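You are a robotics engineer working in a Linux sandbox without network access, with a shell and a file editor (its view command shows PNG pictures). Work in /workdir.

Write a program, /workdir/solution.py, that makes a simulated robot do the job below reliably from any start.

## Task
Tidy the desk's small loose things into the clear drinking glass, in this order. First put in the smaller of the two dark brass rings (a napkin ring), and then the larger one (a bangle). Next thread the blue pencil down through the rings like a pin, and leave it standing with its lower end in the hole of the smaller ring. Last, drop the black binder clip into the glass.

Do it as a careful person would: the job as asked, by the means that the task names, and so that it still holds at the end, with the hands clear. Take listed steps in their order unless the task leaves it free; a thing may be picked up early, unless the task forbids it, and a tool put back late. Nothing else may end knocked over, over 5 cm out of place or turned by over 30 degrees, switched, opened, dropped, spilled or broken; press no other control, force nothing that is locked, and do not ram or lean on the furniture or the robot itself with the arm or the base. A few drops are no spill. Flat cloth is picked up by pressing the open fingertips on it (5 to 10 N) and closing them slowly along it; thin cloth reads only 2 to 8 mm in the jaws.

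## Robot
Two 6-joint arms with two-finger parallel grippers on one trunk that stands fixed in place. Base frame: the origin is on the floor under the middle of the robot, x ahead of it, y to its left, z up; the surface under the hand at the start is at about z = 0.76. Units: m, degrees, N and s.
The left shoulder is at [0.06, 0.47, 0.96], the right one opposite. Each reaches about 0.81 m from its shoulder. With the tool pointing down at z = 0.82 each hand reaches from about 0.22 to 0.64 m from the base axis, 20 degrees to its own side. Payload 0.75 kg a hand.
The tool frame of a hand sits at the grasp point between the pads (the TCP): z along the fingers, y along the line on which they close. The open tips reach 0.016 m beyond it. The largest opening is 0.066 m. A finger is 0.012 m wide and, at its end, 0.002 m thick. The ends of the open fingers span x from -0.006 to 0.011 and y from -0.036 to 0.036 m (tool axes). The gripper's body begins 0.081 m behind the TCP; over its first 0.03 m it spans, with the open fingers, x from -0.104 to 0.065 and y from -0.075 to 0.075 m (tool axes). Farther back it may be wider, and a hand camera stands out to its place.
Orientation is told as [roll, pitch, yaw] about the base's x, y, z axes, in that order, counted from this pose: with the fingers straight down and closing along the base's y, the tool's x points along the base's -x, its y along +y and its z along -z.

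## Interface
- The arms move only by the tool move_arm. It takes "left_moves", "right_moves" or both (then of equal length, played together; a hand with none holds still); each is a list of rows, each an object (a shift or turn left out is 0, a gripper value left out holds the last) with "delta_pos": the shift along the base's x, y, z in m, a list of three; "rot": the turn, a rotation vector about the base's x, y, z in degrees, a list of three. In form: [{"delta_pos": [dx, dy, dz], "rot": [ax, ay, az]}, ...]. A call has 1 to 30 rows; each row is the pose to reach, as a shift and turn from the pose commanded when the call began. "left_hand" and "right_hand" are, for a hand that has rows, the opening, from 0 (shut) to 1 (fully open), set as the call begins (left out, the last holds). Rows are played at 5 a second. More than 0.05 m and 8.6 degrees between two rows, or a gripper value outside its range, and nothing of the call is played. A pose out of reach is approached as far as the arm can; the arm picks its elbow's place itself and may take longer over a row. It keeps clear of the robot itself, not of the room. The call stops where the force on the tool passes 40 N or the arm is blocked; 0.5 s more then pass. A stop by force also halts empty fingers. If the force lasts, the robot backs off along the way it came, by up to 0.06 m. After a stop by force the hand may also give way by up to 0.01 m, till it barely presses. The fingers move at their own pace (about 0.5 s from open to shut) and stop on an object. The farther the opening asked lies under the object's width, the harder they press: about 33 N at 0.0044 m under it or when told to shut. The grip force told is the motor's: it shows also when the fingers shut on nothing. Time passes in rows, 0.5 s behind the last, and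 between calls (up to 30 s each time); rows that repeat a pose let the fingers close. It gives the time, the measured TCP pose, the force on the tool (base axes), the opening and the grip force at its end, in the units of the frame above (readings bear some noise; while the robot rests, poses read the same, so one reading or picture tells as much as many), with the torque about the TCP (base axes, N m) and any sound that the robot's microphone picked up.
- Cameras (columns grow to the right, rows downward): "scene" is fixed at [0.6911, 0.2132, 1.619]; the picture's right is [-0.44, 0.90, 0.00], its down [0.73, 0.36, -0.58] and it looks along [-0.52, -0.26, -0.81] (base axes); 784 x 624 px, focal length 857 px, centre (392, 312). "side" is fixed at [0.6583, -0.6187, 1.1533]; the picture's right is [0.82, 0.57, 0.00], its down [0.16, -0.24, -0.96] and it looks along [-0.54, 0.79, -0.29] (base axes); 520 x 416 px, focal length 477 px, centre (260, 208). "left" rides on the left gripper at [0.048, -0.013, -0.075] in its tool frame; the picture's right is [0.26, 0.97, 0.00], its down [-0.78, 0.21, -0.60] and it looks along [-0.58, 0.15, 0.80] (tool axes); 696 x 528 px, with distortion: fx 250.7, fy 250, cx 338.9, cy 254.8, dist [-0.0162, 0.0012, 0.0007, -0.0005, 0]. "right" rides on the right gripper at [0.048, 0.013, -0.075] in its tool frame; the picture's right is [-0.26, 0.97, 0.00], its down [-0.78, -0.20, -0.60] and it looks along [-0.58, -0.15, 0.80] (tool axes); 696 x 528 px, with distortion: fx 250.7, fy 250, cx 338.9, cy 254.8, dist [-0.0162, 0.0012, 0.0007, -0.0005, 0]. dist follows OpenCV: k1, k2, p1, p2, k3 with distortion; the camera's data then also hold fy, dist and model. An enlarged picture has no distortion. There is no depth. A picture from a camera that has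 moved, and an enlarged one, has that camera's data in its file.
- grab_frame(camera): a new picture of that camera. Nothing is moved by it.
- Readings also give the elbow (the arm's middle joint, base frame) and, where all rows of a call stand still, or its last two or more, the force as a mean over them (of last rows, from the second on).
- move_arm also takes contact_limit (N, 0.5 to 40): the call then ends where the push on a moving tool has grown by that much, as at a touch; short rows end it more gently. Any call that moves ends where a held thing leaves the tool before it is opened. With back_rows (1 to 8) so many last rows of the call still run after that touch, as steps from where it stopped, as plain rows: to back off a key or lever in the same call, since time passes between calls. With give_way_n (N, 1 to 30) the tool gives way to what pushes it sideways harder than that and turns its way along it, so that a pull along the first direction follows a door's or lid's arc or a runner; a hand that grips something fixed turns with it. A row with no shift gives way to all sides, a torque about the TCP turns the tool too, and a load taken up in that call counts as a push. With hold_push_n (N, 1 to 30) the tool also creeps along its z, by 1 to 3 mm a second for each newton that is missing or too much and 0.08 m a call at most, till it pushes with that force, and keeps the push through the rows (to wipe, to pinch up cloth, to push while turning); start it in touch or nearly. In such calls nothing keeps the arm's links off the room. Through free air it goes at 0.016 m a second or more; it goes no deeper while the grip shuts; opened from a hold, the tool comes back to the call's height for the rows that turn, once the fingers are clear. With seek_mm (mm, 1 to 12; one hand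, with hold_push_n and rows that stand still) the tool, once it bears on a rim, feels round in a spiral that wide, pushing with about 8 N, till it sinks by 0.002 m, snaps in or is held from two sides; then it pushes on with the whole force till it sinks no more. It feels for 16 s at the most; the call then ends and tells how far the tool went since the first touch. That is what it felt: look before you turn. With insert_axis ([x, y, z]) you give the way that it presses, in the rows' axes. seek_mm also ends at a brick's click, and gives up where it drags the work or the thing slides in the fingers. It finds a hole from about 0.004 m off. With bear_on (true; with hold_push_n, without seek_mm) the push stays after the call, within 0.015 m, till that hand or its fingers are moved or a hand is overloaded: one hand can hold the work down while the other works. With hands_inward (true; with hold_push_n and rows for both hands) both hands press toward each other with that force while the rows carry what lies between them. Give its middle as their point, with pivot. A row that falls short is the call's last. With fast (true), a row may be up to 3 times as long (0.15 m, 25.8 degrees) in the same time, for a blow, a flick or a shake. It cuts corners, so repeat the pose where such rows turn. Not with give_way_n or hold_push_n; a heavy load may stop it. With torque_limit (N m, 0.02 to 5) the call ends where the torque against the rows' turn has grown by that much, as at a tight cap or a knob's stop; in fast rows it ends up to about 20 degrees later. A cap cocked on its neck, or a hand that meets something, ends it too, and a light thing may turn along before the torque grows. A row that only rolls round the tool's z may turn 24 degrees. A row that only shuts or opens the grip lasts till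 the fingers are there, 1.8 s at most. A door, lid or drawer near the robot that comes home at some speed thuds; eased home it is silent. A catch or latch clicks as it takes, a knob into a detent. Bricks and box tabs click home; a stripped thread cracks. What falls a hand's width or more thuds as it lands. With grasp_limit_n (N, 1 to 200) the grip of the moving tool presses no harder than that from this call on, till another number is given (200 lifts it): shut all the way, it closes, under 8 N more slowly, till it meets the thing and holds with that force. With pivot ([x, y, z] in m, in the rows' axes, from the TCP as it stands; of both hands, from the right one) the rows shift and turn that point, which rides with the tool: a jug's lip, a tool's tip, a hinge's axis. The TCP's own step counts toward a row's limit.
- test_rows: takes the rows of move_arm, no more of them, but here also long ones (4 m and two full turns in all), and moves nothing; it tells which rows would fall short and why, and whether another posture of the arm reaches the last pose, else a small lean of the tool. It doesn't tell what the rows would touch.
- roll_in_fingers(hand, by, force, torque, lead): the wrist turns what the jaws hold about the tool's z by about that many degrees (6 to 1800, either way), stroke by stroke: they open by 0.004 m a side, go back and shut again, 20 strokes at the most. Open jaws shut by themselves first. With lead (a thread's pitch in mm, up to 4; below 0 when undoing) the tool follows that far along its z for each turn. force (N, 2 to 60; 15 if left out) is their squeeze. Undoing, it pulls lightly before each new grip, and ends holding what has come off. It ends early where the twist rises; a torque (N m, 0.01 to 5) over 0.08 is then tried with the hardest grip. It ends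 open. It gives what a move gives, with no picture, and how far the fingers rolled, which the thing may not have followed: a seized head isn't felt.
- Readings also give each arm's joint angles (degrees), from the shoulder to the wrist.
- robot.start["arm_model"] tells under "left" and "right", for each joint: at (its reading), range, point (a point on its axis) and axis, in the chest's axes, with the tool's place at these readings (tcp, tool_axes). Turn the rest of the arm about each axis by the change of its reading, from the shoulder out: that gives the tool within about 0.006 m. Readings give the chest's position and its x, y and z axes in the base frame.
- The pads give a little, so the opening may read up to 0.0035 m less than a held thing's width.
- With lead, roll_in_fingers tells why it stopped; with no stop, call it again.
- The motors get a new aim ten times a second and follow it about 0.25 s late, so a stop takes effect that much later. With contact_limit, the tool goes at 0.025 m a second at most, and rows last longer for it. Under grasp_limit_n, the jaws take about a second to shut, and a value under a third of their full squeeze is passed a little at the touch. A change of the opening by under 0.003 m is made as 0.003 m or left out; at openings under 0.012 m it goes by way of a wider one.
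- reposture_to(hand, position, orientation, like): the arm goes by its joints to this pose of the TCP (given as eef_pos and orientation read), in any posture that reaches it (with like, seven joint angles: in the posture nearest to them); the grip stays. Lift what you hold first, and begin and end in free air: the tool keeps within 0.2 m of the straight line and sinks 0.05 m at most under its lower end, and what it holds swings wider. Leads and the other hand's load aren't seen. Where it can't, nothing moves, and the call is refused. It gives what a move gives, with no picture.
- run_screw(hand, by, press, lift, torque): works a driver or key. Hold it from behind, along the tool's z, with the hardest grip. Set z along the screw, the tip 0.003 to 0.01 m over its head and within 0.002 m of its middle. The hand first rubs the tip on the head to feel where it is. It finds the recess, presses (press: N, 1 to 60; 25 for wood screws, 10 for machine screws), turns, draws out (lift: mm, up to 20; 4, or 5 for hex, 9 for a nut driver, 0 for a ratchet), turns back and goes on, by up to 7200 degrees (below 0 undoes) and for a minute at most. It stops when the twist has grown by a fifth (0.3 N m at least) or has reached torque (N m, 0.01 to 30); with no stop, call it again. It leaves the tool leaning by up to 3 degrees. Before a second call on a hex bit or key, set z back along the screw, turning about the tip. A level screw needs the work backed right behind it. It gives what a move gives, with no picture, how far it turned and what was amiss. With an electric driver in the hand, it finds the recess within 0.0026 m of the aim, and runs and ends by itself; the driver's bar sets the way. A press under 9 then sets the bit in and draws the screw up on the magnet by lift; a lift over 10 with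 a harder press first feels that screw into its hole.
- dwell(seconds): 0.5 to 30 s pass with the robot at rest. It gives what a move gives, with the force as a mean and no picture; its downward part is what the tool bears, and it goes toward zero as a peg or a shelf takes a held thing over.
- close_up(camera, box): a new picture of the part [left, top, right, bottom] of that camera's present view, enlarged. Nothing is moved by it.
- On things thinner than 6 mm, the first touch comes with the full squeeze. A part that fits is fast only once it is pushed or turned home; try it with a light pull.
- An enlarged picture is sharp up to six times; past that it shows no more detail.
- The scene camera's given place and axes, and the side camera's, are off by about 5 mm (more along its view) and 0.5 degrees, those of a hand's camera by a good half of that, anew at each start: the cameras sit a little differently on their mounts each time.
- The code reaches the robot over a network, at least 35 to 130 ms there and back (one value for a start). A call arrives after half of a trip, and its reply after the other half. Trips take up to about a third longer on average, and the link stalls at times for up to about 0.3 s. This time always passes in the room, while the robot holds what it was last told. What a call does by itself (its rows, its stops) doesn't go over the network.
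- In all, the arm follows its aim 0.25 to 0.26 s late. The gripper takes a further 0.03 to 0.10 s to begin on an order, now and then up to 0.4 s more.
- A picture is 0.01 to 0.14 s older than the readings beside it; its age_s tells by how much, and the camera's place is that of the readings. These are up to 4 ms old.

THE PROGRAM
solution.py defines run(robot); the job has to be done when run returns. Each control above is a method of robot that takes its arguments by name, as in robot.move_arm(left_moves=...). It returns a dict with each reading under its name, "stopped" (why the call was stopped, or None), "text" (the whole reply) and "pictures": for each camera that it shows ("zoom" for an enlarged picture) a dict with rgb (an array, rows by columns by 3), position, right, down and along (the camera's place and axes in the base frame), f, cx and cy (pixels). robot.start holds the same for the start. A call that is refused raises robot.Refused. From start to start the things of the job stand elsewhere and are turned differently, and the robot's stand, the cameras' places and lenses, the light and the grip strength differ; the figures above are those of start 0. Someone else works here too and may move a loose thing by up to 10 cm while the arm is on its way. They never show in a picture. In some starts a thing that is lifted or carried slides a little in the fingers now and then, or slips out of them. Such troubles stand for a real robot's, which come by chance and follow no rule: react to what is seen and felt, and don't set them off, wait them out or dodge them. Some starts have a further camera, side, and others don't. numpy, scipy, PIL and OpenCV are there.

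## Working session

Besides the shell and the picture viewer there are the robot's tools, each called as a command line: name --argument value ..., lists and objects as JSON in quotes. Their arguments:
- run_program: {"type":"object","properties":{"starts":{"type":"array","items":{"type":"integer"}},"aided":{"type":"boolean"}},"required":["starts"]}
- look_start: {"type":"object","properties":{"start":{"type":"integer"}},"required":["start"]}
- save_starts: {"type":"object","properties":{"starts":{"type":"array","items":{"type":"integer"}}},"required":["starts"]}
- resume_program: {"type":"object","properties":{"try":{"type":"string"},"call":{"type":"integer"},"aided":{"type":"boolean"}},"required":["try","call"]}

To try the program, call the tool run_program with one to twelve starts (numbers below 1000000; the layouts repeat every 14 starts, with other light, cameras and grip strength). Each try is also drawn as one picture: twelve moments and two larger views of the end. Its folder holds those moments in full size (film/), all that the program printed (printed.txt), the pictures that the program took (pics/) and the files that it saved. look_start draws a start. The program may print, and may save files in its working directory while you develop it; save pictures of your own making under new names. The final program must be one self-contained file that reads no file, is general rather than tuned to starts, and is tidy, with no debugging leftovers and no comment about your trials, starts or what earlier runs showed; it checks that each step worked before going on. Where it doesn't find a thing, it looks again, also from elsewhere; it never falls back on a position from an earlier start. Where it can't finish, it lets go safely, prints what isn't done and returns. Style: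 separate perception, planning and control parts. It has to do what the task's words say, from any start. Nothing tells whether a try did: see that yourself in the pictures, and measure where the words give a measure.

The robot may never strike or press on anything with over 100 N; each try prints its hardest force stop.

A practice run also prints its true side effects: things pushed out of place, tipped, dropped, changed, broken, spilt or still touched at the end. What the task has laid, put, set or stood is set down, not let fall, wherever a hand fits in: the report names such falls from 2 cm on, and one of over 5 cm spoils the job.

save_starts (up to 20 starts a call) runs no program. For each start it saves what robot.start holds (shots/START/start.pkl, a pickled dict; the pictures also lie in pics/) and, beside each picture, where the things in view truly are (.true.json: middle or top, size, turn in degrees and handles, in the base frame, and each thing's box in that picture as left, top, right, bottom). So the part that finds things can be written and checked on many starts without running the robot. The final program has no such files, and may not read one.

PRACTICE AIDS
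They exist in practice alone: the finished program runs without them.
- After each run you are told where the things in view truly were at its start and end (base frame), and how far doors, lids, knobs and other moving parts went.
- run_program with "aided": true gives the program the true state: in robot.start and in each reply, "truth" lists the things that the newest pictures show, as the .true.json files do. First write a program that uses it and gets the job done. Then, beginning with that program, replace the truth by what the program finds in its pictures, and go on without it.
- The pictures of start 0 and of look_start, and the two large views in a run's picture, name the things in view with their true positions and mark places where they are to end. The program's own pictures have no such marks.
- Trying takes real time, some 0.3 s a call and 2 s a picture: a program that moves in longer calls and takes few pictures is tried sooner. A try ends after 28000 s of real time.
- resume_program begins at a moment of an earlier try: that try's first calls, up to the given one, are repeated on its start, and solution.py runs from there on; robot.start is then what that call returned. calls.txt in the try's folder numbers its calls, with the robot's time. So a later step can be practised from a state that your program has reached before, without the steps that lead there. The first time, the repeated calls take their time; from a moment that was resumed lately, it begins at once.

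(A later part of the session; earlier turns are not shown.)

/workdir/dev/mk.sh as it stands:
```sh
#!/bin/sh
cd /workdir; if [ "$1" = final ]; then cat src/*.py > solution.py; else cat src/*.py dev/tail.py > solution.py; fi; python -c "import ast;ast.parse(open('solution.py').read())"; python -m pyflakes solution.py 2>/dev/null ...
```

View /workdir/v/a.png

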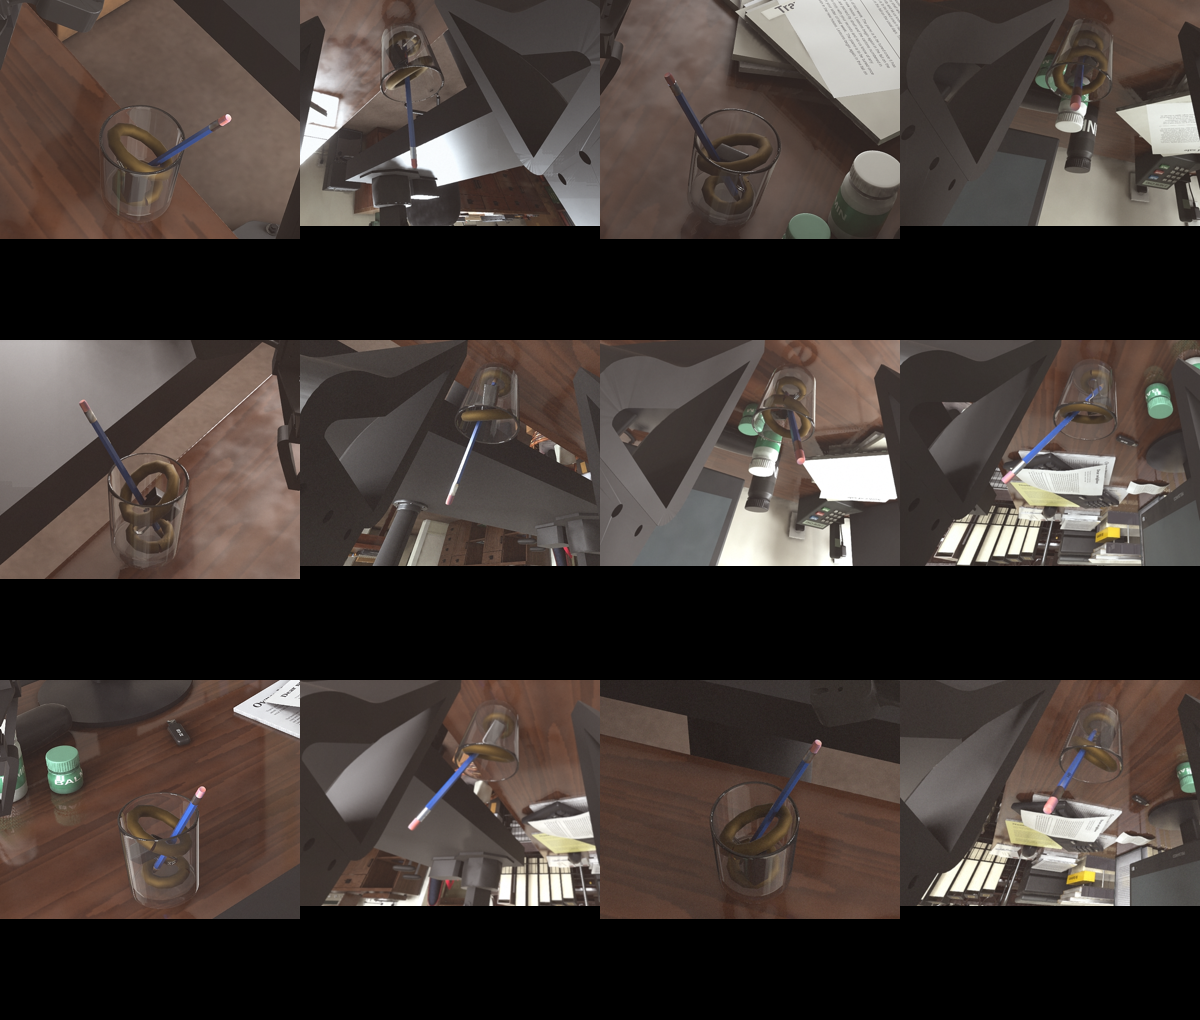

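```bash
cd /workdir; cat src/20_things.py
```

```text
# ======================================================================================
# Perception: the things
# ======================================================================================


def soft(x, scale):
    """Squash values into -1 to 1, so that no one spot decides a match."""
    return x / np.sqrt(x * x + scale * scale)


def share(values, seen, least=0.5):
    """The mean of the values that were seen; it shrinks where less than a share of them was."""
    return (values * seen).sum(-1) / np.maximum(seen.sum(-1), least * seen.shape[-1])


def across(patch, points, tangents, offsets):
    """Places in a patch at some distances to the side of a curve in space, as the camera sees it."""
    sideways = unit(np.cross(tangents, points - patch.view.position))
    cells = patch.cell(points)
    per_metre = (patch.cell(points + 0.002 * sideways) - cells) / 0.002
    return cells + np.reshape(offsets, (-1,) + (1,) * cells.ndim) * per_metre


def hoop(centres, frames, radius, count):
    """Points and tangents of circles."""
    spokes = circle(1.0, count)
    flipped = np.swapaxes(frames, -1, -2)
    return centres[:, None] + radius * spokes @ flipped, np.cross(UP, spokes) @ flipped


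def line_strength(patch, images, cells):
    """How much the middle of three rows of places stands out as a thin line, light or dark, and greyer."""
    light, redness = (lookup(image, cells) for image in images)
    bright = np.minimum(light[1] - light[0], light[1] - light[2])
    dark = np.minimum(light[0] - light[1], light[2] - light[1])
    grey = np.minimum(redness[0], redness[2]) - redness[1]
    strength = np.maximum(np.maximum(bright, dark), 0) + np.maximum(grey, 0)
    return strength / (strength + 0.08), lookup(patch.seen, cells).min(axis=0) > 0.99


def sight_frame(view, point):
    """Axes whose third runs along the line of sight to a point."""
    ray = unit(point - view.position)
    first = unit(np.cross(view.axes[:, 1], ray))
    return np.column_stack([first, np.cross(ray, first), ray])


def ring_match(patch, brass, kind, least, centres, frames):
    """How well brass rings at these places and in these planes fit a patch, up to 1."""
    cells = across(patch, *hoop(centres, frames, RADIUS[kind], 36), [-0.0078, -0.0035, 0.0035, 0.0078])
    values, seen = lookup(brass, cells), lookup(patch.seen, cells) > 0.99
    steps = soft(np.concatenate([values[1] - values[0], values[2] - values[3]], axis=-1), 0.15)
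    return share(steps, np.concatenate([seen[0] & seen[1], seen[2] & seen[3]], axis=-1), least)


def rim_match(patch, images, least, centres, frames):
    """How well the glass's rim at these places and in these planes fits a patch, up to 1."""
    width = max(0.0028, 2.2 * patch.view.grain(patch.centre))
    cells = across(patch, *hoop(centres, frames, RADIUS[GLASS], 72), [-width, 0, width])
    return share(*line_strength(patch, images, cells), least)


def round_match(patch, kind, least):
    """The function that tells how well a ring or the rim, given by centres and frames, fits a patch."""
    if kind == GLASS:
        return partial(rim_match, patch, [patch.blur(image, 0.0006) for image in (patch.light, patch.redness)], least)
    return partial(ring_match, patch, patch.blur(patch.brass, 0.001), kind, least)


def fit_round(view, kind, guess, least):
    """Refine a level ring or the glass's rim; its size in the picture tells how far off it is."""
    patch = Patch(view, guess, RADIUS[kind] + 0.03, np.clip(0.8 * view.grain(guess), 0.0004, 0.001))
    match = round_match(patch, kind, least)
    sight = sight_frame(view, guess)
    deep = 0.025 * norm(guess - view.position)

    def score(rows):
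        return match(guess + rows @ sight.T, np.eye(3)) - 0.002 * (rows[:, 2] / deep) ** 2

    best, value = climb(score, np.zeros((1, 3)), [0.0012, 0.0012, deep], ((3, 3, 4), 2, 2))
    return Thing(kind, guess + sight @ best, UP, value)


def kernel_grid(patch, half):
    steps = np.arange(-int(half / patch.step), int(half / patch.step) + 1) * patch.step
    return np.meshgrid(steps, steps)


def ring_spots(patch, kind):
    """How much each place of a patch looks like the middle of a brass ring."""
    x, y = kernel_grid(patch, RADIUS[kind] + 0.016)
    off = np.hypot(x, y) - RADIUS[kind]
    brass = soft(patch.blur(patch.brass, 0.0012) - np.median(patch.brass[patch.seen > 0]) - 0.08, 0.1) / 2
    means = []
    for zone in (abs(off) < 0.004, (off < -0.008) & (off > -0.016), (off > 0.008) & (off < 0.014)):
        kernel = (zone / zone.sum()).astype(np.float32)
        cover = cv2.filter2D(patch.seen, -1, kernel, borderType=cv2.BORDER_CONSTANT)
        means.append(cv2.filter2D(brass * patch.seen, -1, kernel) / np.maximum(cover, 0.4))
    return means[0] - np.maximum(means[1], means[2])


def rim_spots(patch):
    """How much the edges round each place of a patch run along a circle as wide as the glass's rim."""
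    tensor = 0
    for image in (patch.light, patch.redness):
        image = patch.blur(image, 0.001)
        xx, xy, yy = (cv2.Sobel(image, -1, *order) * (0.001 / patch.step) ** 2 for order in ((2, 0), (1, 1), (0, 2)))
        tensor = tensor + np.stack([xx * xx - yy * yy, 2 * xy * (xx + yy), xx * xx + yy * yy + 2 * xy * xy], axis=-1)
    tensor = tensor * cv2.erode(patch.seen, np.ones((7, 7)))[..., None]
    x, y = kernel_grid(patch, RADIUS[GLASS] + 0.006)
    band = np.exp(-0.5 * ((np.hypot(x, y) - RADIUS[GLASS]) / 0.0016) ** 2)
    twice = 2 * np.arctan2(y, x)
    return sum(cv2.filter2D(tensor[..., i] / (tensor[..., 2] + 0.003), -1, band * wave(twice) / band.sum(),
                            borderType=cv2.BORDER_CONSTANT) for i, wave in enumerate((np.cos, np.sin)))


def blackness(patch):
    """How much each place of a patch is without colour and no lighter than the wood."""
    seen = patch.seen > 0
    wood = seen & (patch.redness >= np.percentile(patch.redness[seen], 60))
    redness, brass, light = (patch.blur(image, 0.001) for image in (patch.redness, patch.brass, patch.light))
    colour = np.hypot(redness / max(0.5 * np.median(redness[wood]), 0.12), brass / 0.15)
    return patch.seen / (1 + colour ** 4) * (0.5 - 0.5 * soft(light - np.median(light[wood]) - 0.25, 0.08))


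def clip_spots(patch):
    """How much each place of a patch looks like a small black thing."""
    black = blackness(patch)
    return (patch.blur(black, 0.006) - patch.blur(black, 0.02)) * patch.seen


CLIP_BODY = np.array([[x, y, z] for y in (-0.016, 0.016)
                      for x, z in ((-0.0105, -0.006), (0.011, -0.006), (-0.006, 0.0095), (0.011, -0.002))])
CLIP_WIRE = np.array([[0.017, -0.005], [0.036, -0.0057], [0.040, -0.003],
                      [0.040, 0.003], [0.036, 0.0057], [0.017, 0.005]])


def clip_outline(ray):
    """Points and tangents round the clip's body as seen along a ray, and along its handles; all in its own axes."""
    flat = CLIP_BODY[:, :2] - CLIP_BODY[:, 2:] * ray[:2] / ray[2]
    hull = cv2.convexHull(flat.astype(np.float32))[:, 0]
    curves = []
    for corners, count, height in ((np.vstack([hull, hull[:1]]), 40, 0.0), (CLIP_WIRE, 24, -0.002)):
        run = np.r_[0, np.cumsum(np.linalg.norm(np.diff(corners, axis=0), axis=1))]
        marks = np.linspace(0, run[-1], count + 1)
        path = np.column_stack([np.interp(marks, run, corners[:, 0]), np.interp(marks, run, corners[:, 1]),
                                np.full(count + 1, height)])
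        curves += [(path[1:] + path[:-1]) / 2, unit(np.diff(path, axis=0))]
    return curves


def fit_clip(view, guess):
    """Fit the outline of the clip's body and the wire of its handles about a place on the desk."""
    patch = Patch(view, guess, 0.065, np.clip(0.8 * view.grain(guess), 0.0004, 0.001))
    fine = [patch.blur(image, 0.0005) for image in (patch.light, patch.redness)]
    light, redness = (patch.blur(image, 0.0009) for image in (patch.light, patch.redness))
    black = blackness(patch)
    width = max(0.002, 2 * view.grain(guess))

    def score(rows):
        scores = np.zeros(len(rows))
        for yaw in np.unique(rows[:, 2]):
            chosen, frame = rows[:, 2] == yaw, axis_turn(2, yaw)
            centres = (guess + rows[chosen] * [1, 1, 0])[:, None]
            body, body_way, wire, wire_way = (c @ frame.T for c in clip_outline((guess - view.position) @ frame))
            cells = across(patch, centres + body, body_way, [0.0018, -0.0018, 0.004, -0.005])
            bright, red, dark = (lookup(image, cells) for image in (light, redness, black))
            seen = lookup(patch.seen, cells).min(axis=0) > 0.99
            edge = share(soft(red[1] - red[0] + 0.5 * np.clip(bright[1] - bright[0], -0.1, 0.15), 0.1), seen, 0.8)
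            solid = share(dark[2] - dark[3], seen, 0.8)
            line = share(*line_strength(patch, fine, across(patch, centres + wire, wire_way, [-width, 0, width])), 0.7)
            scores[chosen] = np.cbrt(np.maximum(edge, 0) * np.maximum(solid, 0) * line)
        return scores

    rough = grid(np.arange(-4, 5) * 0.0017, np.arange(-4, 5) * 0.0017, np.arange(0, 360, 7.5))
    best, value = climb(score, rough, [0.0008, 0.0008, 3.0], (2, 2))
    return Thing(CLIP, guess + best * [1, 1, 0], heading(best[2]), value)


def blueness(patch):
    """How much bluer than grey, and than what lies round it, each place of a patch is."""
    redness = patch.blur(patch.redness, 0.001)
    size = int(0.016 / patch.step) | 1
    around = cv2.morphologyEx(redness, cv2.MORPH_CLOSE, np.ones((size, size)))
    return (np.minimum(around, 0) - redness) * patch.seen


def blue_line(patch, blue, slants):
    """The straight line through the most blue of a patch, at one of some slants to its columns: a point and a way."""
    rows, columns = np.nonzero(blue > max(0.12, 0.35 * blue.max()))
    if len(rows) * patch.step ** 2 < 0.00008:
        return None
    cells = np.column_stack([columns, rows]).astype(float)
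    normals = heading(slants)[:, :2]
    offsets = np.round(cells[::len(cells) // 1500 + 1] @ normals.T * patch.step / 0.002).astype(int)
    votes = np.stack([np.bincount(column - offsets.min(), minlength=np.ptp(offsets) + 1) for column in offsets.T])
    votes = ndimage.uniform_filter1d(votes.astype(float), 3, axis=1)
    angle, offset = np.unravel_index(np.argmax(votes), votes.shape)
    normal = normals[angle]
    middle = normal * (offset + offsets.min()) * 0.002 / patch.step
    for _ in range(3):
        near = cells[abs((cells - middle) @ normal) * patch.step < 0.006]
        middle = near.mean(axis=0)
        way, normal = np.linalg.svd(near - middle, full_matrices=False)[2]
    return patch.point(middle), patch.axes[:, :2] @ way


def pencil_match(patch, blue, tips, way):
    """How well pencils with these tips fit: a wooden point, the blue shaft, and nothing blue beyond."""
    first, last = PENCIL_BLUE
    total = 0
    zones = ((first - 0.009, first - 0.001, 0.5), (first + 0.001, first + 0.009, 1), (first + 0.01, last - 0.01, 2),
             (last - 0.009, last - 0.001, 1), (last + 0.001, last + 0.012, 0.5))
    for index, (near, far, weight) in enumerate(zones):
        points = tips[:, None] - np.linspace(near, far, 40 if index == 2 else 8)[:, None] * way
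        match = soft(patch.at(blue, points) - 0.1, 0.15) * (1 if 0 < index < 4 else -2)
        if index in (0, 4):
            wood = soft(patch.at(patch.brass + 0.5 * patch.redness, points) - 0.2, 0.15)
            match = match + wood * (1 if index == 0 else -1)
        total = total + weight * (match * (patch.at(patch.seen, points) > 0.99)).mean(axis=-1)
    return total / 6


def fit_pencil(patch, pointing=None):
    """The pencil that lies in the plane of a patch; if it is known to point roughly along its columns, that way."""
    blue = blueness(patch)
    line = blue_line(patch, blue, np.arange(180.0) if pointing is None else np.arange(-45.0, 46))
    if line is None:
        return []
    middle, way = line
    found = []
    for way in (way, -way) if pointing is None else [way if way @ pointing > 0 else -way]:
        tips = middle + np.arange(0, PENCIL_LENGTH, 0.0005)[:, None] * way
        scores = pencil_match(patch, blue, tips, way)
        found.append(Thing(PENCIL, tips[np.argmax(scores)], way, float(scores.max())))
    return [max(found, key=lambda thing: thing.score)]


def find_things(view, kind, centre, half, least=0.75):
    """What in a view may be a thing of some kind, at rest on the desk within a box; best first."""
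    centre = at_height(centre, REST_Z[kind])
    patch = Patch(view, centre, np.add(half, 0.1 if kind == PENCIL else 0.045), 0.001)
    if patch.seen.sum() < 1000:
        return []
    if kind == PENCIL:
        return fit_pencil(patch)
    spots = rim_spots(patch) if kind == GLASS else clip_spots(patch) if kind == CLIP else ring_spots(patch, kind)
    guesses = [p for p in patch.peaks(spots, 0.03, 40) if np.all(abs(p - centre)[:2] < half)][:6 if kind == CLIP else 3]
    found = [fit_clip(view, guess) if kind == CLIP else fit_round(view, kind, guess, least) for guess in guesses]
    return sorted(found, key=lambda thing: -thing.score)


def facing_patch(view, point, half):
    """A patch that stands square to the line of sight."""
    return Patch(view, point, half, np.clip(0.8 * view.grain(point), 0.0005, 0.001), sight_frame(view, point))


def fit_ring(views, guess, shifts, tilts, least=0.6):
    """Fit a ring that needn't lie level to some views, starting from the best of some shifts and tilts."""
    matches = [round_match(facing_patch(view, guess.point, 0.075), guess.kind, least) for view in views]
    frame = guess.frame()

    def score(rows):
        return np.mean([match(guess.point + rows[:, :3], frame @ tipped(rows[:, 3:])) for match in matches], axis=0)

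    rough = grid(*shifts, tilts, tilts)
    best, value = climb(score, rough, [0.002, 0.002, 0.002, 5, 5], (2, 2))
    way = (frame @ tipped(best[None, 3:]))[0, :, 2]
    return Thing(guess.kind, guess.point + best[:3], way * np.copysign(1, way[2]), value)


def align(view, glass, rings, reach):
    """Move a view so that it shows the glass and the rings in it where they are held to be; gives it and the match."""
    patch = facing_patch(view, glass.point - 0.03 * UP, 0.085 + reach)
    parts = [(thing, round_match(patch, thing.kind, 0.6)) for thing in (glass, *rings)]
    deep = 0.025 * min(norm(glass.point - view.position), 0.3)

    def score(rows):
        centres, spins = glass.point + rows[:, :3] @ patch.axes.T, tipped(rows[:, 3:])
        matches = [match(centres + spins @ (part.point - glass.point), spins @ part.frame()) for part, match in parts]
        return np.mean(matches, axis=0) - 0.003 * (rows[:, 2] / deep) ** 2 - 0.002 * (rows[:, 3:] ** 2).sum(axis=1)

    sideways = np.arange(-reach, reach, 0.002)
    rough = grid(sideways, sideways, deep * np.array([-3, 0, 3]), [0], [0])
    best, value = climb(score, rough, [0.0015, 0.0015, deep, 2, 2], (2, 2, 1))
    shift = patch.axes @ best[:3]
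    return view.moved(-shift, tipped(best[None, 3:])[0].T, glass.point + shift), value


def fit_upright_pencil(views, guess, doubt):
    """Fit a pencil that points down to its lines in some views; the score counts the views that agree."""
    middle = guess.point - 0.08 * guess.way
    planes = []
    for view in views:
        facing = unit(np.cross(guess.way, middle - view.position))
        axes = np.column_stack([facing, guess.way, np.cross(facing, guess.way)])
        for seen in fit_pencil(Patch(view, middle, (0.03 + 4 * doubt, 0.13), 0.0008, axes), guess.way):
            planes.append((view, seen, unit(np.cross(seen.point - view.position, seen.way))))
    frame = guess.frame()

    def pencil(x):
        return replace(guess, point=guess.point + x[:3], way=unit(frame @ [x[3], x[4], 1]))

    def errors(x):
        trial = pencil(x)
        ends = trial.point - np.array([[0.03], [0.12]]) * trial.way
        rows = []
        for view, seen, normal in planes:
            lengthwise = np.cross(normal, unit(seen.point - view.position)) @ (trial.point - view.position)
            rows.append(np.r_[(ends - view.position) @ normal / 0.001, lengthwise / 0.004 * (seen.score > 0.55)])
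        return np.reshape(rows, (-1, 3))

    fit = least_squares(lambda x: np.r_[errors(x).ravel(), x / ([doubt] * 3 + [8 * doubt] * 2)], np.zeros(5),
                        x_scale=0.01, loss="soft_l1")
    return replace(pencil(fit.x), score=float((abs(errors(fit.x)[:, :2]) < 2.5).all(axis=1).sum()))


def fit_standing_pencil(views, floor):
    """Fit a pencil that stands on the glass's floor and leans through its mouth; a view along it does no harm.

    The score is the share of its blue shaft that the views show, taken together.
    """
    first, last = PENCIL_BLUE
    marks = np.linspace(first, PENCIL_LENGTH, 36)
    signs, worst = np.where(marks < last, 1.0, -1.5), np.where(marks < RIM_Z - FLOOR_Z, -0.1, -1.0)
    mouth = floor + (RIM_Z - FLOOR_Z) * UP
    patches = [facing_patch(view, mouth, 0.16) for view in views]
    blues = [patch.blur(soft(blueness(patch) - 0.1, 0.15), 0.0015) for patch in patches]

    def pencil(rows):
        tips = floor + rows[..., :3]
        return tips, unit(tips - mouth - rows[..., [3, 4, 4]] * LEVEL)

    def score(rows):
        tips, ways = pencil(rows)
        total = -(rows[:, 2] / 0.03) ** 2
        for patch, blue in zip(patches, blues):
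            cells = patch.cell(tips[:, None] - marks[:, None] * ways[:, None])
            lengths = np.linalg.norm(np.gradient(cells, axis=1), axis=-1) * patch.step
            total = total + (np.maximum(lookup(blue, cells), worst) * signs * lengths).sum(axis=1) / (last - first)
        return total

    steps = np.arange(-7, 8) * 0.0045
    rough = grid(steps, steps, [0], steps, steps)
    rough = rough[np.maximum(np.hypot(*rough[:, :2].T), np.hypot(*rough[:, 3:].T)) < 0.034]
    best, value = climb(score, rough, [0.002, 0.002, 0.003, 0.002, 0.002], (2, 2))
    return Thing(PENCIL, *pencil(best), value)


def fit_dark_lump(views, kind, floor):
    """The place over the glass's floor that is blackest in all of some views; the glass's own sheen is lighter."""
    sideways = np.arange(-0.027, 0.028, 0.003)
    places = grid(sideways, sideways, np.arange(0.012, 0.1, 0.003))
    places = floor + places[np.hypot(places[:, 0], places[:, 1]) < 0.025]
    scores = []
    for view in views:
        patch = facing_patch(view, floor + 0.05 * UP, 0.08)
        red, seen = patch.blur(patch.light + patch.redness / 2, 0.001), patch.seen > 0
        wood = np.median(red[seen & (patch.redness >= np.percentile(patch.redness[seen], 60))])
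        dark = blackness(patch) * (0.5 + 0.5 * soft(wood - red - 0.15, 0.06))
        scores.append(patch.at(patch.blur(dark, 0.004), places))
    scores = np.prod(scores, axis=0) ** (1 / len(views))
    return Thing(kind, places[np.argmax(scores)], UP, float(scores.max()))
```

```bash
cd /workdir; cat dev/t26.py; python dev/t26.py 02 030 2>&1 | cut -c1-200 | tail -50; sh dev/mk.sh
```

```text
"""pencil picks"""
import re, sys, glob, numpy as np
def nums(s): return [float(x) for x in re.findall(r'-?\d+\.?\d*(?:e-?\d+)?', s)]
for r in sorted(sum([glob.glob(f'/workdir/runs/{p}*') for p in sys.argv[1:]], [])):
    try: L = open(r + '/log.txt').read().split('\n')
    except Exception: continue
    g=None; out=[]; feel=None
    for l in L:
        if ' pick [' in l: g=l.split('G(')[1].split(')')[0] if 'pencil' in l and 'G(' in l else None; arm=l.split('Pick(')[1][0]; feel=None
        if not g: continue
        if ' feel ' in l and '|' in l and feel is None: feel=nums(l.split('|')[1])
        if ' grip [0.0000' in l and feel and feel[2]<0.8:
            v=nums(l.split('|')[1]); out.append(f'{arm} {g[7:].replace(" l0","")} +{1000*(v[2]-feel[2]):.1f} gap{1000*v[3]:.1f}'); feel=[1,1,1]
        if 'STOPPED' in l and 'left the tool' in l or 'PRINT' in l and 'missed' in l: out[-1]+=' SLIP'
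    if out: print(r[14:].replace('start',''), ' | '.join(out))
024_21 l p10 r180 b0.035 +1.9 gap5.3 | r p-38 r180 b0.14 +2.2 gap5.9
024_22 l p0 r180 b0.14 +0.6 gap6.2
024_23 l p0 r0 b0.14 +0.8 gap0.0 SLIP | l p20 r0 b0.14 +1.7 gap6.1
024_24 l p0 r180 b0.14 +0.7 gap6.1
024_25 l p10 r180 b0.035 +3.2 gap5.2 | l p0 r0 b0.14 +1.7 gap5.9
024_26 l p0 r180 b0.14 +1.6 gap6.2
025_27 l p0 r0 b0.14 +1.1 gap5.9
025_28 l p-10 r180 b0.12 +2.5 gap5.5
025_29 l p-10 r180 b0.14 +1.7 gap5.9
025_30 l p10 r180 b0.035 +2.8 gap5.5 | r p10 r0 b0.12 +1.6 gap5.6
025_31 l p0 r0 b0.14 +1.5 gap6.0
025_32 l p30 r0 b0.14 +1.7 gap6.0
025_33 l p10 r0 b0.14 +3.5 gap5.6
025_34 l p0 r0 b0.14 +1.1 gap5.9
025_35 l p10 r180 b0.035 +1.8 gap5.6
025_36 l p0 r180 b0.14 +0.1 gap6.0 SLIP | r p-10 r180 b0.14 +1.3 gap5.5 SLIP | r p0 r0 b0.14 +3.2 gap5.5
025_37 l p10 r0 b0.14 +1.3 gap6.1
025_38 l p0 r180 b0.14 +0.6 gap6.7
026_39 l p-10 r0 b0.035 +0.9 gap6.1 | l p0 r0 b0.12 +2.2 gap5.5 | l p10 r0 b0.12 +1.6 gap5.5
026_40 l p10 r0 b0.12 +1.9 gap6.3
026_41 l p0 r0 b0.14 +2.0 gap6.2
026_42 l p-10 r180 b0.035 +2.3 gap5.4 | l p20 r0 b0.14 +1.5 gap5.4
026_43 l p20 r180 b0.035 +2.3 gap5.6 | l p0 r0 b0.14 +1.5 gap5.6
026_44 l p20 r180 b0.035 +3.0 gap5.7 | r p-10 r180 b0.12 +2.8 gap5.5
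028_40 l p10 r180 b0.14 +1.1 gap5.5
029_45 l p0 r180 b0.14 +1.0 gap5.9
029_46 l p38 r0 b0.14 +1.2 gap5.9
029_47 l p10 r0 b0.14 +1.7 gap5.8
029_48 l p0 r0 b0.14 +1.9 gap6.2
029_49 l p-20 r0 b0.035 +1.2 gap5.9 | r p-30 r180 b0.14 +3.3 gap5.9
029_50 l p0 r180 b0.14 +3.2 gap5.7 | r p10 r0 b0.14 +0.3 gap6.2 SLIP | l p10 r0 b0.12 +2.0 gap5.7 | l p20 r0 b0.14 +1.4 gap6.8 SLIP | l p-10 r180 b0.14 +2.1 gap6.8
030_51 l p10 r0 b0.12 +1.8 gap5.9
030_52 l p0 r180 b0.14 +1.9 gap6.5
030_53 l p20 r180 b0.035 +1.6 gap5.9 | r p10 r0 b0.12 +1.8 gap5.6
030_54 l p-10 r180 b0.14 +1.8 gap6.0
030_55 l p0 r0 b0.14 +2.2 gap5.9
030_56 r p10 r0 b0.12 +-0.2 gap5.9
```

run_program --starts '[61,65,67]' --aided true

```text
start 61: the program ran to its end; ended at 407 s after 269 calls; force stops 2, the hardest at 40 N; side effects: none; picture: runs/035_start61/film.png
truly, at the start (base frame, m): napkin ring middle [0.394, -0.091, 0.766], turned -115.0 degrees; tumbler middle [0.43, 0.0, 0.806], turned -90.0 degrees; brass bangle middle [0.506, -0.208, 0.766], turned 35.0 degrees; pencil middle [0.392, 0.098, 0.764], turned -30.0 degrees; binder clip middle [0.512, -0.068, 0.768], turned 87.0 degrees; lid middle [0.675, 0.03, 0.844], turned -90.0 degrees; lid middle [0.64, -0.03, 0.799], turned -90.0 degrees; balm jar middle [0.64, -0.03, 0.781], turned -90.0 degrees; vitamin bottle middle [0.675, 0.03, 0.804], turned -90.0 degrees; stapled report middle [0.6, 0.32, 0.773], turned -70.0 degrees; file folder middle [0.61, 0.326, 0.781], turned 14.0 degrees; file folder middle [0.57, 0.35, 0.764], turned -30.0 degrees; file folder middle [0.65, 0.302, 0.798], turned 58.0 degrees
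truly, at the end (base frame, m): napkin ring middle [0.43, -0.008, 0.778], turned -4.0 degrees; tumbler middle [0.428, -0.002, 0.806], turned -86.0 degrees; brass bangle middle [0.428, -0.002, 0.834], turned -114.0 degrees; pencil middle [0.407, 0.017, 0.846], turned -56.0 degrees; binder clip middle [0.432, 0.003, 0.804], turned 168.0 degrees; letter middle [0.51, -0.445, 0.787], its own corners [[0.373, -0.368, 0.79], [0.401, -0.555, 0.77], [0.647, -0.522, 0.789], [0.618, -0.335, 0.766]], 100% lying open; stapled manual middle [0.525, -0.41, 0.763], turned -82.0 degrees; keyboard middle [0.545, -0.525, 0.778], turned -52.0 degrees; file folder middle [0.57, 0.35, 0.764], turned -30.0 degrees; keyboard enter key middle [0.585, -0.572, 0.786], slid to -0.0 (shut 0.0, open 0.003); legal pad middle [0.47, -0.68, 0.763], turned 10.0 degrees; file folder middle [0.61, 0.326, 0.781], turned 14.0 degrees; stapled report middle [0.6, 0.32, 0.773], turned -70.0 degrees; computer backup key middle [0.637, 0.695, 0.95], slid to -0.0 (shut 0.0, open 0.003)
truly, parts that move: keyboard enter key slides from 0 (shut) to 3 (open) mm: -0 at the start, -0 to -0 on the way, -0 at the end; computer eject key slides from 0 (shut) to 3 (open) mm: -0 at the start, -0 to -0 on the way, -0 at the end; computer backup key slides from 0 (shut) to 3 (open) mm: -0 at the start, -0 to -0 on the way, -0 at the end
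a move was stopped: stopped in row 3 (right hand): the force on the tool passed its limit at 40 N (the readings are from after the stop); the commanded pose is now the measured one
a move was stopped: stopped in row 3 (right hand): the force on the tool passed its limit at 40 N (the readings are from after the stop); the commanded pose is now the measured one

start 65: the program ran to its end; ended at 431 s after 278 calls; force stops 0; side effects: none; picture: runs/035_start65/film.png
truly, at the start (base frame, m): napkin ring middle [0.384, -0.01, 0.766], turned 152.0 degrees; tumbler middle [0.268, 0.086, 0.806], turned 3.0 degrees; brass bangle middle [0.329, -0.12, 0.766], turned -69.0 degrees; pencil middle [0.393, 0.192, 0.764], turned 176.0 degrees; binder clip middle [0.465, -0.085, 0.768], turned -78.0 degrees; lid middle [0.575, 0.13, 0.844], turned -90.0 degrees; lid middle [0.54, 0.07, 0.799], turned -90.0 degrees; balm jar middle [0.54, 0.07, 0.781], turned -90.0 degrees; vitamin bottle middle [0.575, 0.13, 0.804], turned -90.0 degrees; letter middle [0.41, -0.345, 0.787], its own corners [[0.273, -0.268, 0.79], [0.301, -0.455, 0.77], [0.547, -0.422, 0.789], [0.518, -0.235, 0.766]], 100% lying open; stapled manual middle [0.425, -0.31, 0.763], turned -82.0 degrees; monitor middle [0.7, -0.115, 0.975], turned -88.0 degrees; usb stick middle [0.54, -0.1, 0.764], turned -20.0 degrees; lid middle [0.67, 0.19, 0.879], turned -90.0 degrees
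truly, at the end (base frame, m): napkin ring middle [0.271, 0.087, 0.778], turned -35.0 degrees; tumbler middle [0.268, 0.088, 0.806], turned 3.0 degrees; brass bangle middle [0.269, 0.089, 0.834], turned 154.0 degrees; pencil middle [0.259, 0.107, 0.852], turned -78.0 degrees; binder clip middle [0.272, 0.08, 0.808], turned -176.0 degrees; letter middle [0.41, -0.345, 0.787], its own corners [[0.273, -0.268, 0.79], [0.301, -0.455, 0.77], [0.547, -0.422, 0.789], [0.518, -0.235, 0.766]], 100% lying open; keyboard middle [0.445, -0.425, 0.778], turned -52.0 degrees; keyboard enter key middle [0.486, -0.472, 0.786], slid to -0.0 (shut 0.0, open 0.003); stapled manual middle [0.425, -0.31, 0.763], turned -82.0 degrees; file folder middle [0.47, 0.45, 0.764], turned -30.0 degrees; legal pad middle [0.37, -0.58, 0.763], turned 10.0 degrees; file folder middle [0.51, 0.426, 0.781], turned 14.0 degrees; stapled report middle [0.5, 0.42, 0.773], turned -70.0 degrees; letter middle [0.55, 0.42, 0.803], its own corners [[0.374, 0.413, 0.803], [0.512, 0.248, 0.803], [0.726, 0.427, 0.803], [0.587, 0.592, 0.803]], 100% lying open; stapled report middle [0.54, 0.42, 0.79], turned -30.0 degrees; file folder middle [0.55, 0.402, 0.798], turned 58.0 degrees
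truly, parts that move: monitor power key slides from 0 (shut) to 3 (open) mm: -0 at the start, -0 to -0 on the way, -0 at the end; keyboard enter key slides from 0 (shut) to 3 (open) mm: -0 at the start, -0 to -0 on the way, -0 at the end; keyboard print key slides from 0 (shut) to 3 (open) mm: -0 at the start, -0 to -0 on the way, -0 at the end; keyboard sleep key slides from 0 (shut) to 3 (open) mm: -0 at the start, -0 to -0 on the way, -0 at the end; keyboard tray slides from 0 (shut) to 280 (open) mm: 0 at the start, 0 to 0 on the way, 0 at the end; computer eject key slides from 0 (shut) to 3 (open) mm: -0 at the start, -0 to -0 on the way, -0 at the end

start 67: the program ran to its end; ended at 398 s after 275 calls; force stops 0; side effects: none; picture: runs/035_start67/film.png
truly, at the start (base frame, m): napkin ring middle [0.244, -0.046, 0.766], turned 95.0 degrees; tumbler middle [0.311, 0.097, 0.806], turned 107.0 degrees; brass bangle middle [0.439, -0.131, 0.766], turned 87.0 degrees; pencil middle [0.326, 0.197, 0.764], turned 21.0 degrees; binder clip middle [0.469, -0.027, 0.768], turned -43.0 degrees; lid middle [0.575, 0.13, 0.844], turned -90.0 degrees; lid middle [0.54, 0.07, 0.799], turned -90.0 degrees; vitamin bottle middle [0.575, 0.13, 0.804], turned -90.0 degrees; balm jar middle [0.54, 0.07, 0.781], turned -90.0 degrees; lid middle [0.67, 0.19, 0.879], turned -90.0 degrees; monitor middle [0.7, -0.115, 0.975], turned -88.0 degrees; letter middle [0.41, -0.345, 0.787], its own corners [[0.273, -0.268, 0.79], [0.301, -0.455, 0.77], [0.547, -0.422, 0.789], [0.518, -0.235, 0.766]], 100% lying open; stapled manual middle [0.425, -0.31, 0.763], turned -82.0 degrees; usb stick middle [0.54, -0.1, 0.764], turned -20.0 degrees; file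 folder middle [0.55, 0.402, 0.798], turned 58.0 degrees
truly, at the end (base frame, m): tumbler middle [0.312, 0.097, 0.806], turned 108.0 degrees; brass bangle middle [0.312, 0.097, 0.835], turned -177.0 degrees; pencil middle [0.301, 0.112, 0.853], turned -58.0 degrees; binder clip middle [0.329, 0.087, 0.811], turned 44.0 degrees; letter middle [0.41, -0.345, 0.787], its own corners [[0.273, -0.268, 0.79], [0.301, -0.455, 0.77], [0.547, -0.422, 0.789], [0.518, -0.235, 0.766]], 100% lying open; keyboard middle [0.445, -0.425, 0.778], turned -52.0 degrees; keyboard enter key middle [0.485, -0.472, 0.786], slid to -0.0 (shut 0.0, open 0.003); stapled manual middle [0.425, -0.31, 0.763], turned -82.0 degrees; file folder middle [0.47, 0.45, 0.764], turned -30.0 degrees; legal pad middle [0.37, -0.58, 0.763], turned 10.0 degrees; file folder middle [0.51, 0.426, 0.781], turned 14.0 degrees; stapled report middle [0.5, 0.42, 0.773], turned -70.0 degrees; letter middle [0.55, 0.42, 0.803], its own corners [[0.374, 0.413, 0.803], [0.513, 0.248, 0.803], [0.726, 0.427, 0.803], [0.588, 0.592, 0.803]], 100% lying open; stapled report middle [0.54, 0.42, 0.79], turned -30.0 degrees; file folder middle [0.55, 0.402, 0.798], turned 58.0 degrees; keyboard print key middle [0.551, -0.463, 0.786], slid to -0.0 (shut 0.0, open 0.003)
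truly, parts that move: monitor power key slides from 0 (shut) to 3 (open) mm: -0 at the start, -0 to -0 on the way, -0 at the end; keyboard enter key slides from 0 (shut) to 3 (open) mm: -0 at the start, -0 to -0 on the way, -0 at the end; keyboard print key slides from 0 (shut) to 3 (open) mm: -0 at the start, -0 to -0 on the way, -0 at the end
```

```bash
cd /workdir; grep -n "STOPPED" runs/035_start61/log.txt | cut -c1-120; n=$(grep -n "STOPPED" runs/035_start61/log.txt | head -1 | cut -d: -f1); sed -n "$((n-26)),$((n+45))p" runs/035_start61/log.txt | grep -v "TEXT\|  pic" | cut -c1-200
```

```text
310: 299.1 STOPPED call 202 stopped in row 3 (right hand): the force on the tool passed its limit at 40 N (the readings 
315: 300.2 STOPPED call 203 stopped in row 3 (right hand): the force on the tool passed its limit at 40 N (the readings 
 283.3 travel [right [ 0.5266 -0.0922  0.8897] yaw 178 p -0 0.0500] -> None | [ 0.5264 -0.0923  0.8917] gap 0.0499 F [6. 4. 7.]
 283.3 thing [right binder clip] -> <binder [ 0.5267 -0.0615  0.766 ] [-1.   -0.02  0.  ] s0.61> 
 285.1    low [ 0.523  -0.0758  0.8285] F [-25. -19.   1.] lag [ 0.03 -1.09  2.25  0.89 -3.85 -0.96] slack [ 1.  1. -1.  1. -1. -1.]
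 285.1 thing [right binder clip] -> <binder [ 0.5253 -0.0586  0.766 ] [-1.   -0.07  0.  ] s0.57> 
 285.1 glass_moved [] -> False 
 287.2    low [ 0.5252 -0.064   0.8035] F [-27. -22.   2.] lag [ 0.14 -0.36  0.88  0.95 -2.62 -0.73] slack [ 1.   1.  -1.   1.   0.6 -1. ]
 288.0    low [ 0.5247 -0.0606  0.803 ] F [-30. -24.   1.] lag [ 0.17 -0.76  1.66  0.94 -2.98 -0.28] slack [ 1.   1.  -1.   0.9 -0.6  1. ]
 288.9    low [ 0.5243 -0.0606  0.804 ] F [-30. -23.   2.] lag [ 0.04 -1.27  2.6   0.94 -3.31 -0.54] slack [ 0.4  1.  -1.   1.   1.   0.7]
 289.8    low [ 0.5225 -0.0618  0.7994] F [-10.  -7.  -0.] lag [-0.12 -1.37  2.17  0.85 -2.86 -0.6 ] slack [-0.4  1.  -0.6  1.   1.  -0. ]
 289.8 trim [[ 0.524  -0.0618  0.8037]] -> None | [ 0.5225 -0.0618  0.7994] gap 0.0499 F [-10.  -7.  -0.]
 290.8    low [ 0.523  -0.061   0.7965] F [-21. -16.   4.] lag [-0.28 -0.79  1.9   0.89 -3.58 -0.81] slack [-1.  1. -1.  1. -1. -1.]
 291.8    low [ 0.5226 -0.0618  0.7879] F [-27. -20.   2.] lag [-0.28 -0.78  1.52  0.82 -2.64 -0.5 ] slack [-1.   1.   0.6  1.  -1.  -1. ]
 292.9    low [ 0.5238 -0.0612  0.785 ] F [22. 18.  8.] lag [-0.26 -1.06  2.18  0.84 -3.09 -0.86] slack [-0.9  1.  -0.   1.  -1.  -1. ]
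 293.8    low [ 0.5235 -0.0614  0.7851] F [-28. -22.   5.] lag [-0.22 -0.49  2.11  0.87 -3.18 -0.94] slack [-0.7  1.   1.   1.  -1.  -1. ]
 294.6    low [ 0.5236 -0.0613  0.785 ] F [-13. -10.  10.] lag [-0.18 -0.26  2.34  0.9  -3.73 -1.01] slack [-0.5  1.   1.   1.  -1.  -1. ]
 295.4    low [ 0.5239 -0.0611  0.7851] F [10.  8.  4.] lag [-0.17 -2.01  2.3   0.78 -3.47 -1.09] slack [0. 0. 0. 0. 0. 0.]
 295.4 feel [] -> True | [ 0.5239 -0.0611  0.7851] gap 0.0503 F [10.  8.  4.]
 296.2    low [ 0.5241 -0.0616  0.7852] F [-16. -12.  -1.] lag [-0.31 -2.01  1.65  0.98 -2.92 -0.93] slack [-0.7 -0.  -1.  -0.   1.  -0.2]
 297.0    low [ 0.5239 -0.062   0.7854] F [-18. -13.  -3.] lag [-0.34 -2.01  1.52  0.97 -2.67 -0.79] slack [-0.8 -0.  -1.  -0.1  1.   0. ]
 297.8    low [ 0.5241 -0.0619  0.7857] F [-10.  -7.  -3.] lag [-0.33 -2.01  1.35  0.97 -2.5  -0.72] slack [-0.8 -0.  -1.  -0.1  1.   0.4]
 297.8 trim [[ 0.524  -0.0618  0.7863]] -> None | [ 0.5241 -0.0619  0.7857] gap 0.0499 F [-10.  -7.  -3.]
 299.1 grip [0.0000] -> None | [ 0.5248 -0.0619  0.789 ] gap 0.0324 F [-22. -16.   0.]
 299.1 STOPPED call 202 stopped in row 3 (right hand): the force on the tool passed its limit at 40 N (the readings are from after the stop); the commanded pose is now the measured one
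 300.2 take !! Trouble a move was stopped: stopped in row 3 (right hand): the force on the tool passed its limit at 40 N (the readings are from after the stop); the commanded pose is now the measured 
 300.2 bring !! Trouble a move was stopped: stopped in row 3 (right hand): the force on the tool passed its limit at 40 N (the readings are from after the stop); the commanded pose is now the measured
 300.2 PRINT a move was stopped: stopped in row 3 (right hand): the force on the tool passed its limit at 40 N (the readings are from after the stop); the commanded pose is now the measured one
 300.2 STOPPED call 203 stopped in row 3 (right hand): the force on the tool passed its limit at 40 N (the readings are from after the stop); the commanded pose is now the measured one
 301.6 travel !! Trouble a move was stopped: stopped in row 3 (right hand): the force on the tool passed its limit at 40 N (the readings are from after the stop); the commanded pose is now the measure
 301.6 set_down !! Trouble a move was stopped: stopped in row 3 (right hand): the force on the tool passed its limit at 40 N (the readings are from after the stop); the commanded pose is now the measu
 301.6 PRINT a move was stopped: stopped in row 3 (right hand): the force on the tool passed its limit at 40 N (the readings are from after the stop); the commanded pose is now the measured one
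 307.4 travel [right [ 0.4972 -0.1619  0.8217] yaw 150 p 0] -> None | [ 0.495  -0.1613  0.822 ] gap 0.0324 F [4. 3. 6.]
 308.4 trim [[ 0.4972 -0.1619  0.8037]] -> None | [ 0.497  -0.1616  0.803 ] gap 0.0324 F [5. 4. 6.]
 309.5    low [ 0.4973 -0.1626  0.7906] F [4. 4. 6.] lag [-0.48  0.49  0.45  0.82  0.32 -0.6 ] slack [-1.  1.  1.  1. -1. -1.]
 310.3    low [ 0.4971 -0.1633  0.7866] F [5. 3. 6.] lag [-0.38  0.62  0.31  0.8   0.33 -0.61] slack [-1.  1.  1.  1. -1. -1.]
 311.1    low [ 0.4975 -0.163   0.7861] F [0. 1. 9.] lag [-0.36  0.98  0.22  0.77  0.17 -0.7 ] slack [-0.9  1.   1.   1.  -1.  -1. ]
 311.9    low [ 0.4982 -0.1626  0.786 ] F [-6. -4. 15.] lag [-0.34  1.43  0.26  0.74  0.09 -0.7 ] slack [-0.8  1.   1.   1.  -1.  -1. ]
 312.8    low [ 0.4986 -0.1629  0.7863] F [-4. -3.  1.] lag [-0.37 -0.64  0.15  0.91  0.43 -0.98] slack [0. 0. 0. 0. 0. 0.]
 312.8 feel [] -> True | [ 0.4986 -0.1629  0.7863] gap 0.0324 F [-4. -3.  1.]
 313.6    low [ 0.4979 -0.1632  0.7863] F [-11.  -8.  -2.] lag [-0.12 -0.66 -0.39  0.97  1.05 -0.69] slack [ 1.  -0.  -1.  -0.2  1.   1. ]
 314.4    low [ 0.4963 -0.1618  0.7871] F [-11.  -7.  -2.] lag [-0.18 -0.57 -0.49  0.94  0.98 -0.83] slack [ 1.  -0.  -1.  -0.3  1.   1. ]
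 315.2    low [ 0.497  -0.1616  0.7879] F [-11.  -6.  -2.] lag [-0.3  -0.57 -0.46  0.93  0.78 -0.91] slack [ 0.4 -0.  -1.  -0.4  0.5  0.6]
 315.2 trim [[ 0.4972 -0.1619  0.7875]] -> None | [ 0.497  -0.1616  0.7879] gap 0.0324 F [-11.  -6.  -2.]
 316.5 grip [0.0500] -> None | [ 0.4973 -0.1614  0.7882] gap 0.0504 F [-3. -0. -2.]
 317.9    low [ 0.497  -0.1625  0.8245] F [ -2.  -2. -10.] lag [-0.3  -2.24 -0.24  1.17  0.62 -1.03] slack [ 0.4 -1.  -1.  -1.   1.   1. ]
 317.9 set_down [Pose([ 0.4972 -0.1619  0.7817] yaw 150 p 0 c2.3)] -> None 
 325.9 travel [right [ 0.3  -0.42  1.06] yaw 0 p 0] -> None | [ 0.3007 -0.4183  1.059 ] gap 0.0504 F [14.  4.  4.]
 325.9   TRUE binder clip [0.487, -0.158, 0.768] 59.0 0
 325.9 glass_moved [] -> False 
 325.9 glance [] -> None 
 325.9 pencil_line [] -> <pencil [ 0.4305 -0.007   0.7768] [ 0.07 -0.1  -0.99] s0.01> 
 325.9 pick [binder clip] -> Pick(right G(binder p0 r180 b0.001 l0) yaw -30 c7.2 relay None) 
 342.6    low [ 0.5048 -0.1619  0.8895] F [5. 4. 6.] lag [ 0.34 -2.17  5.25 -0.79 -4.95  0.75] slack [ 1.   1.   1.  -0.8 -1.   0.3]
 342.6 travel [right [ 0.503  -0.1617  0.8872] yaw 330 p 0 0.0500] -> None | [ 0.5048 -0.1619  0.8895] gap 0.0504 F [5. 4. 6.]
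 342.6 thing [right binder clip] -> <binder [ 0.5005 -0.1622  0.766 ] [-0.85  0.53  0.  ] s0.75> 
 344.4    low [ 0.5016 -0.1635  0.8287] F [4. 3. 5.] lag [ 0.18 -1.94  5.15 -1.09 -5.43  1.07] slack [ 0.7  1.   1.  -1.  -1.   1. ]
```

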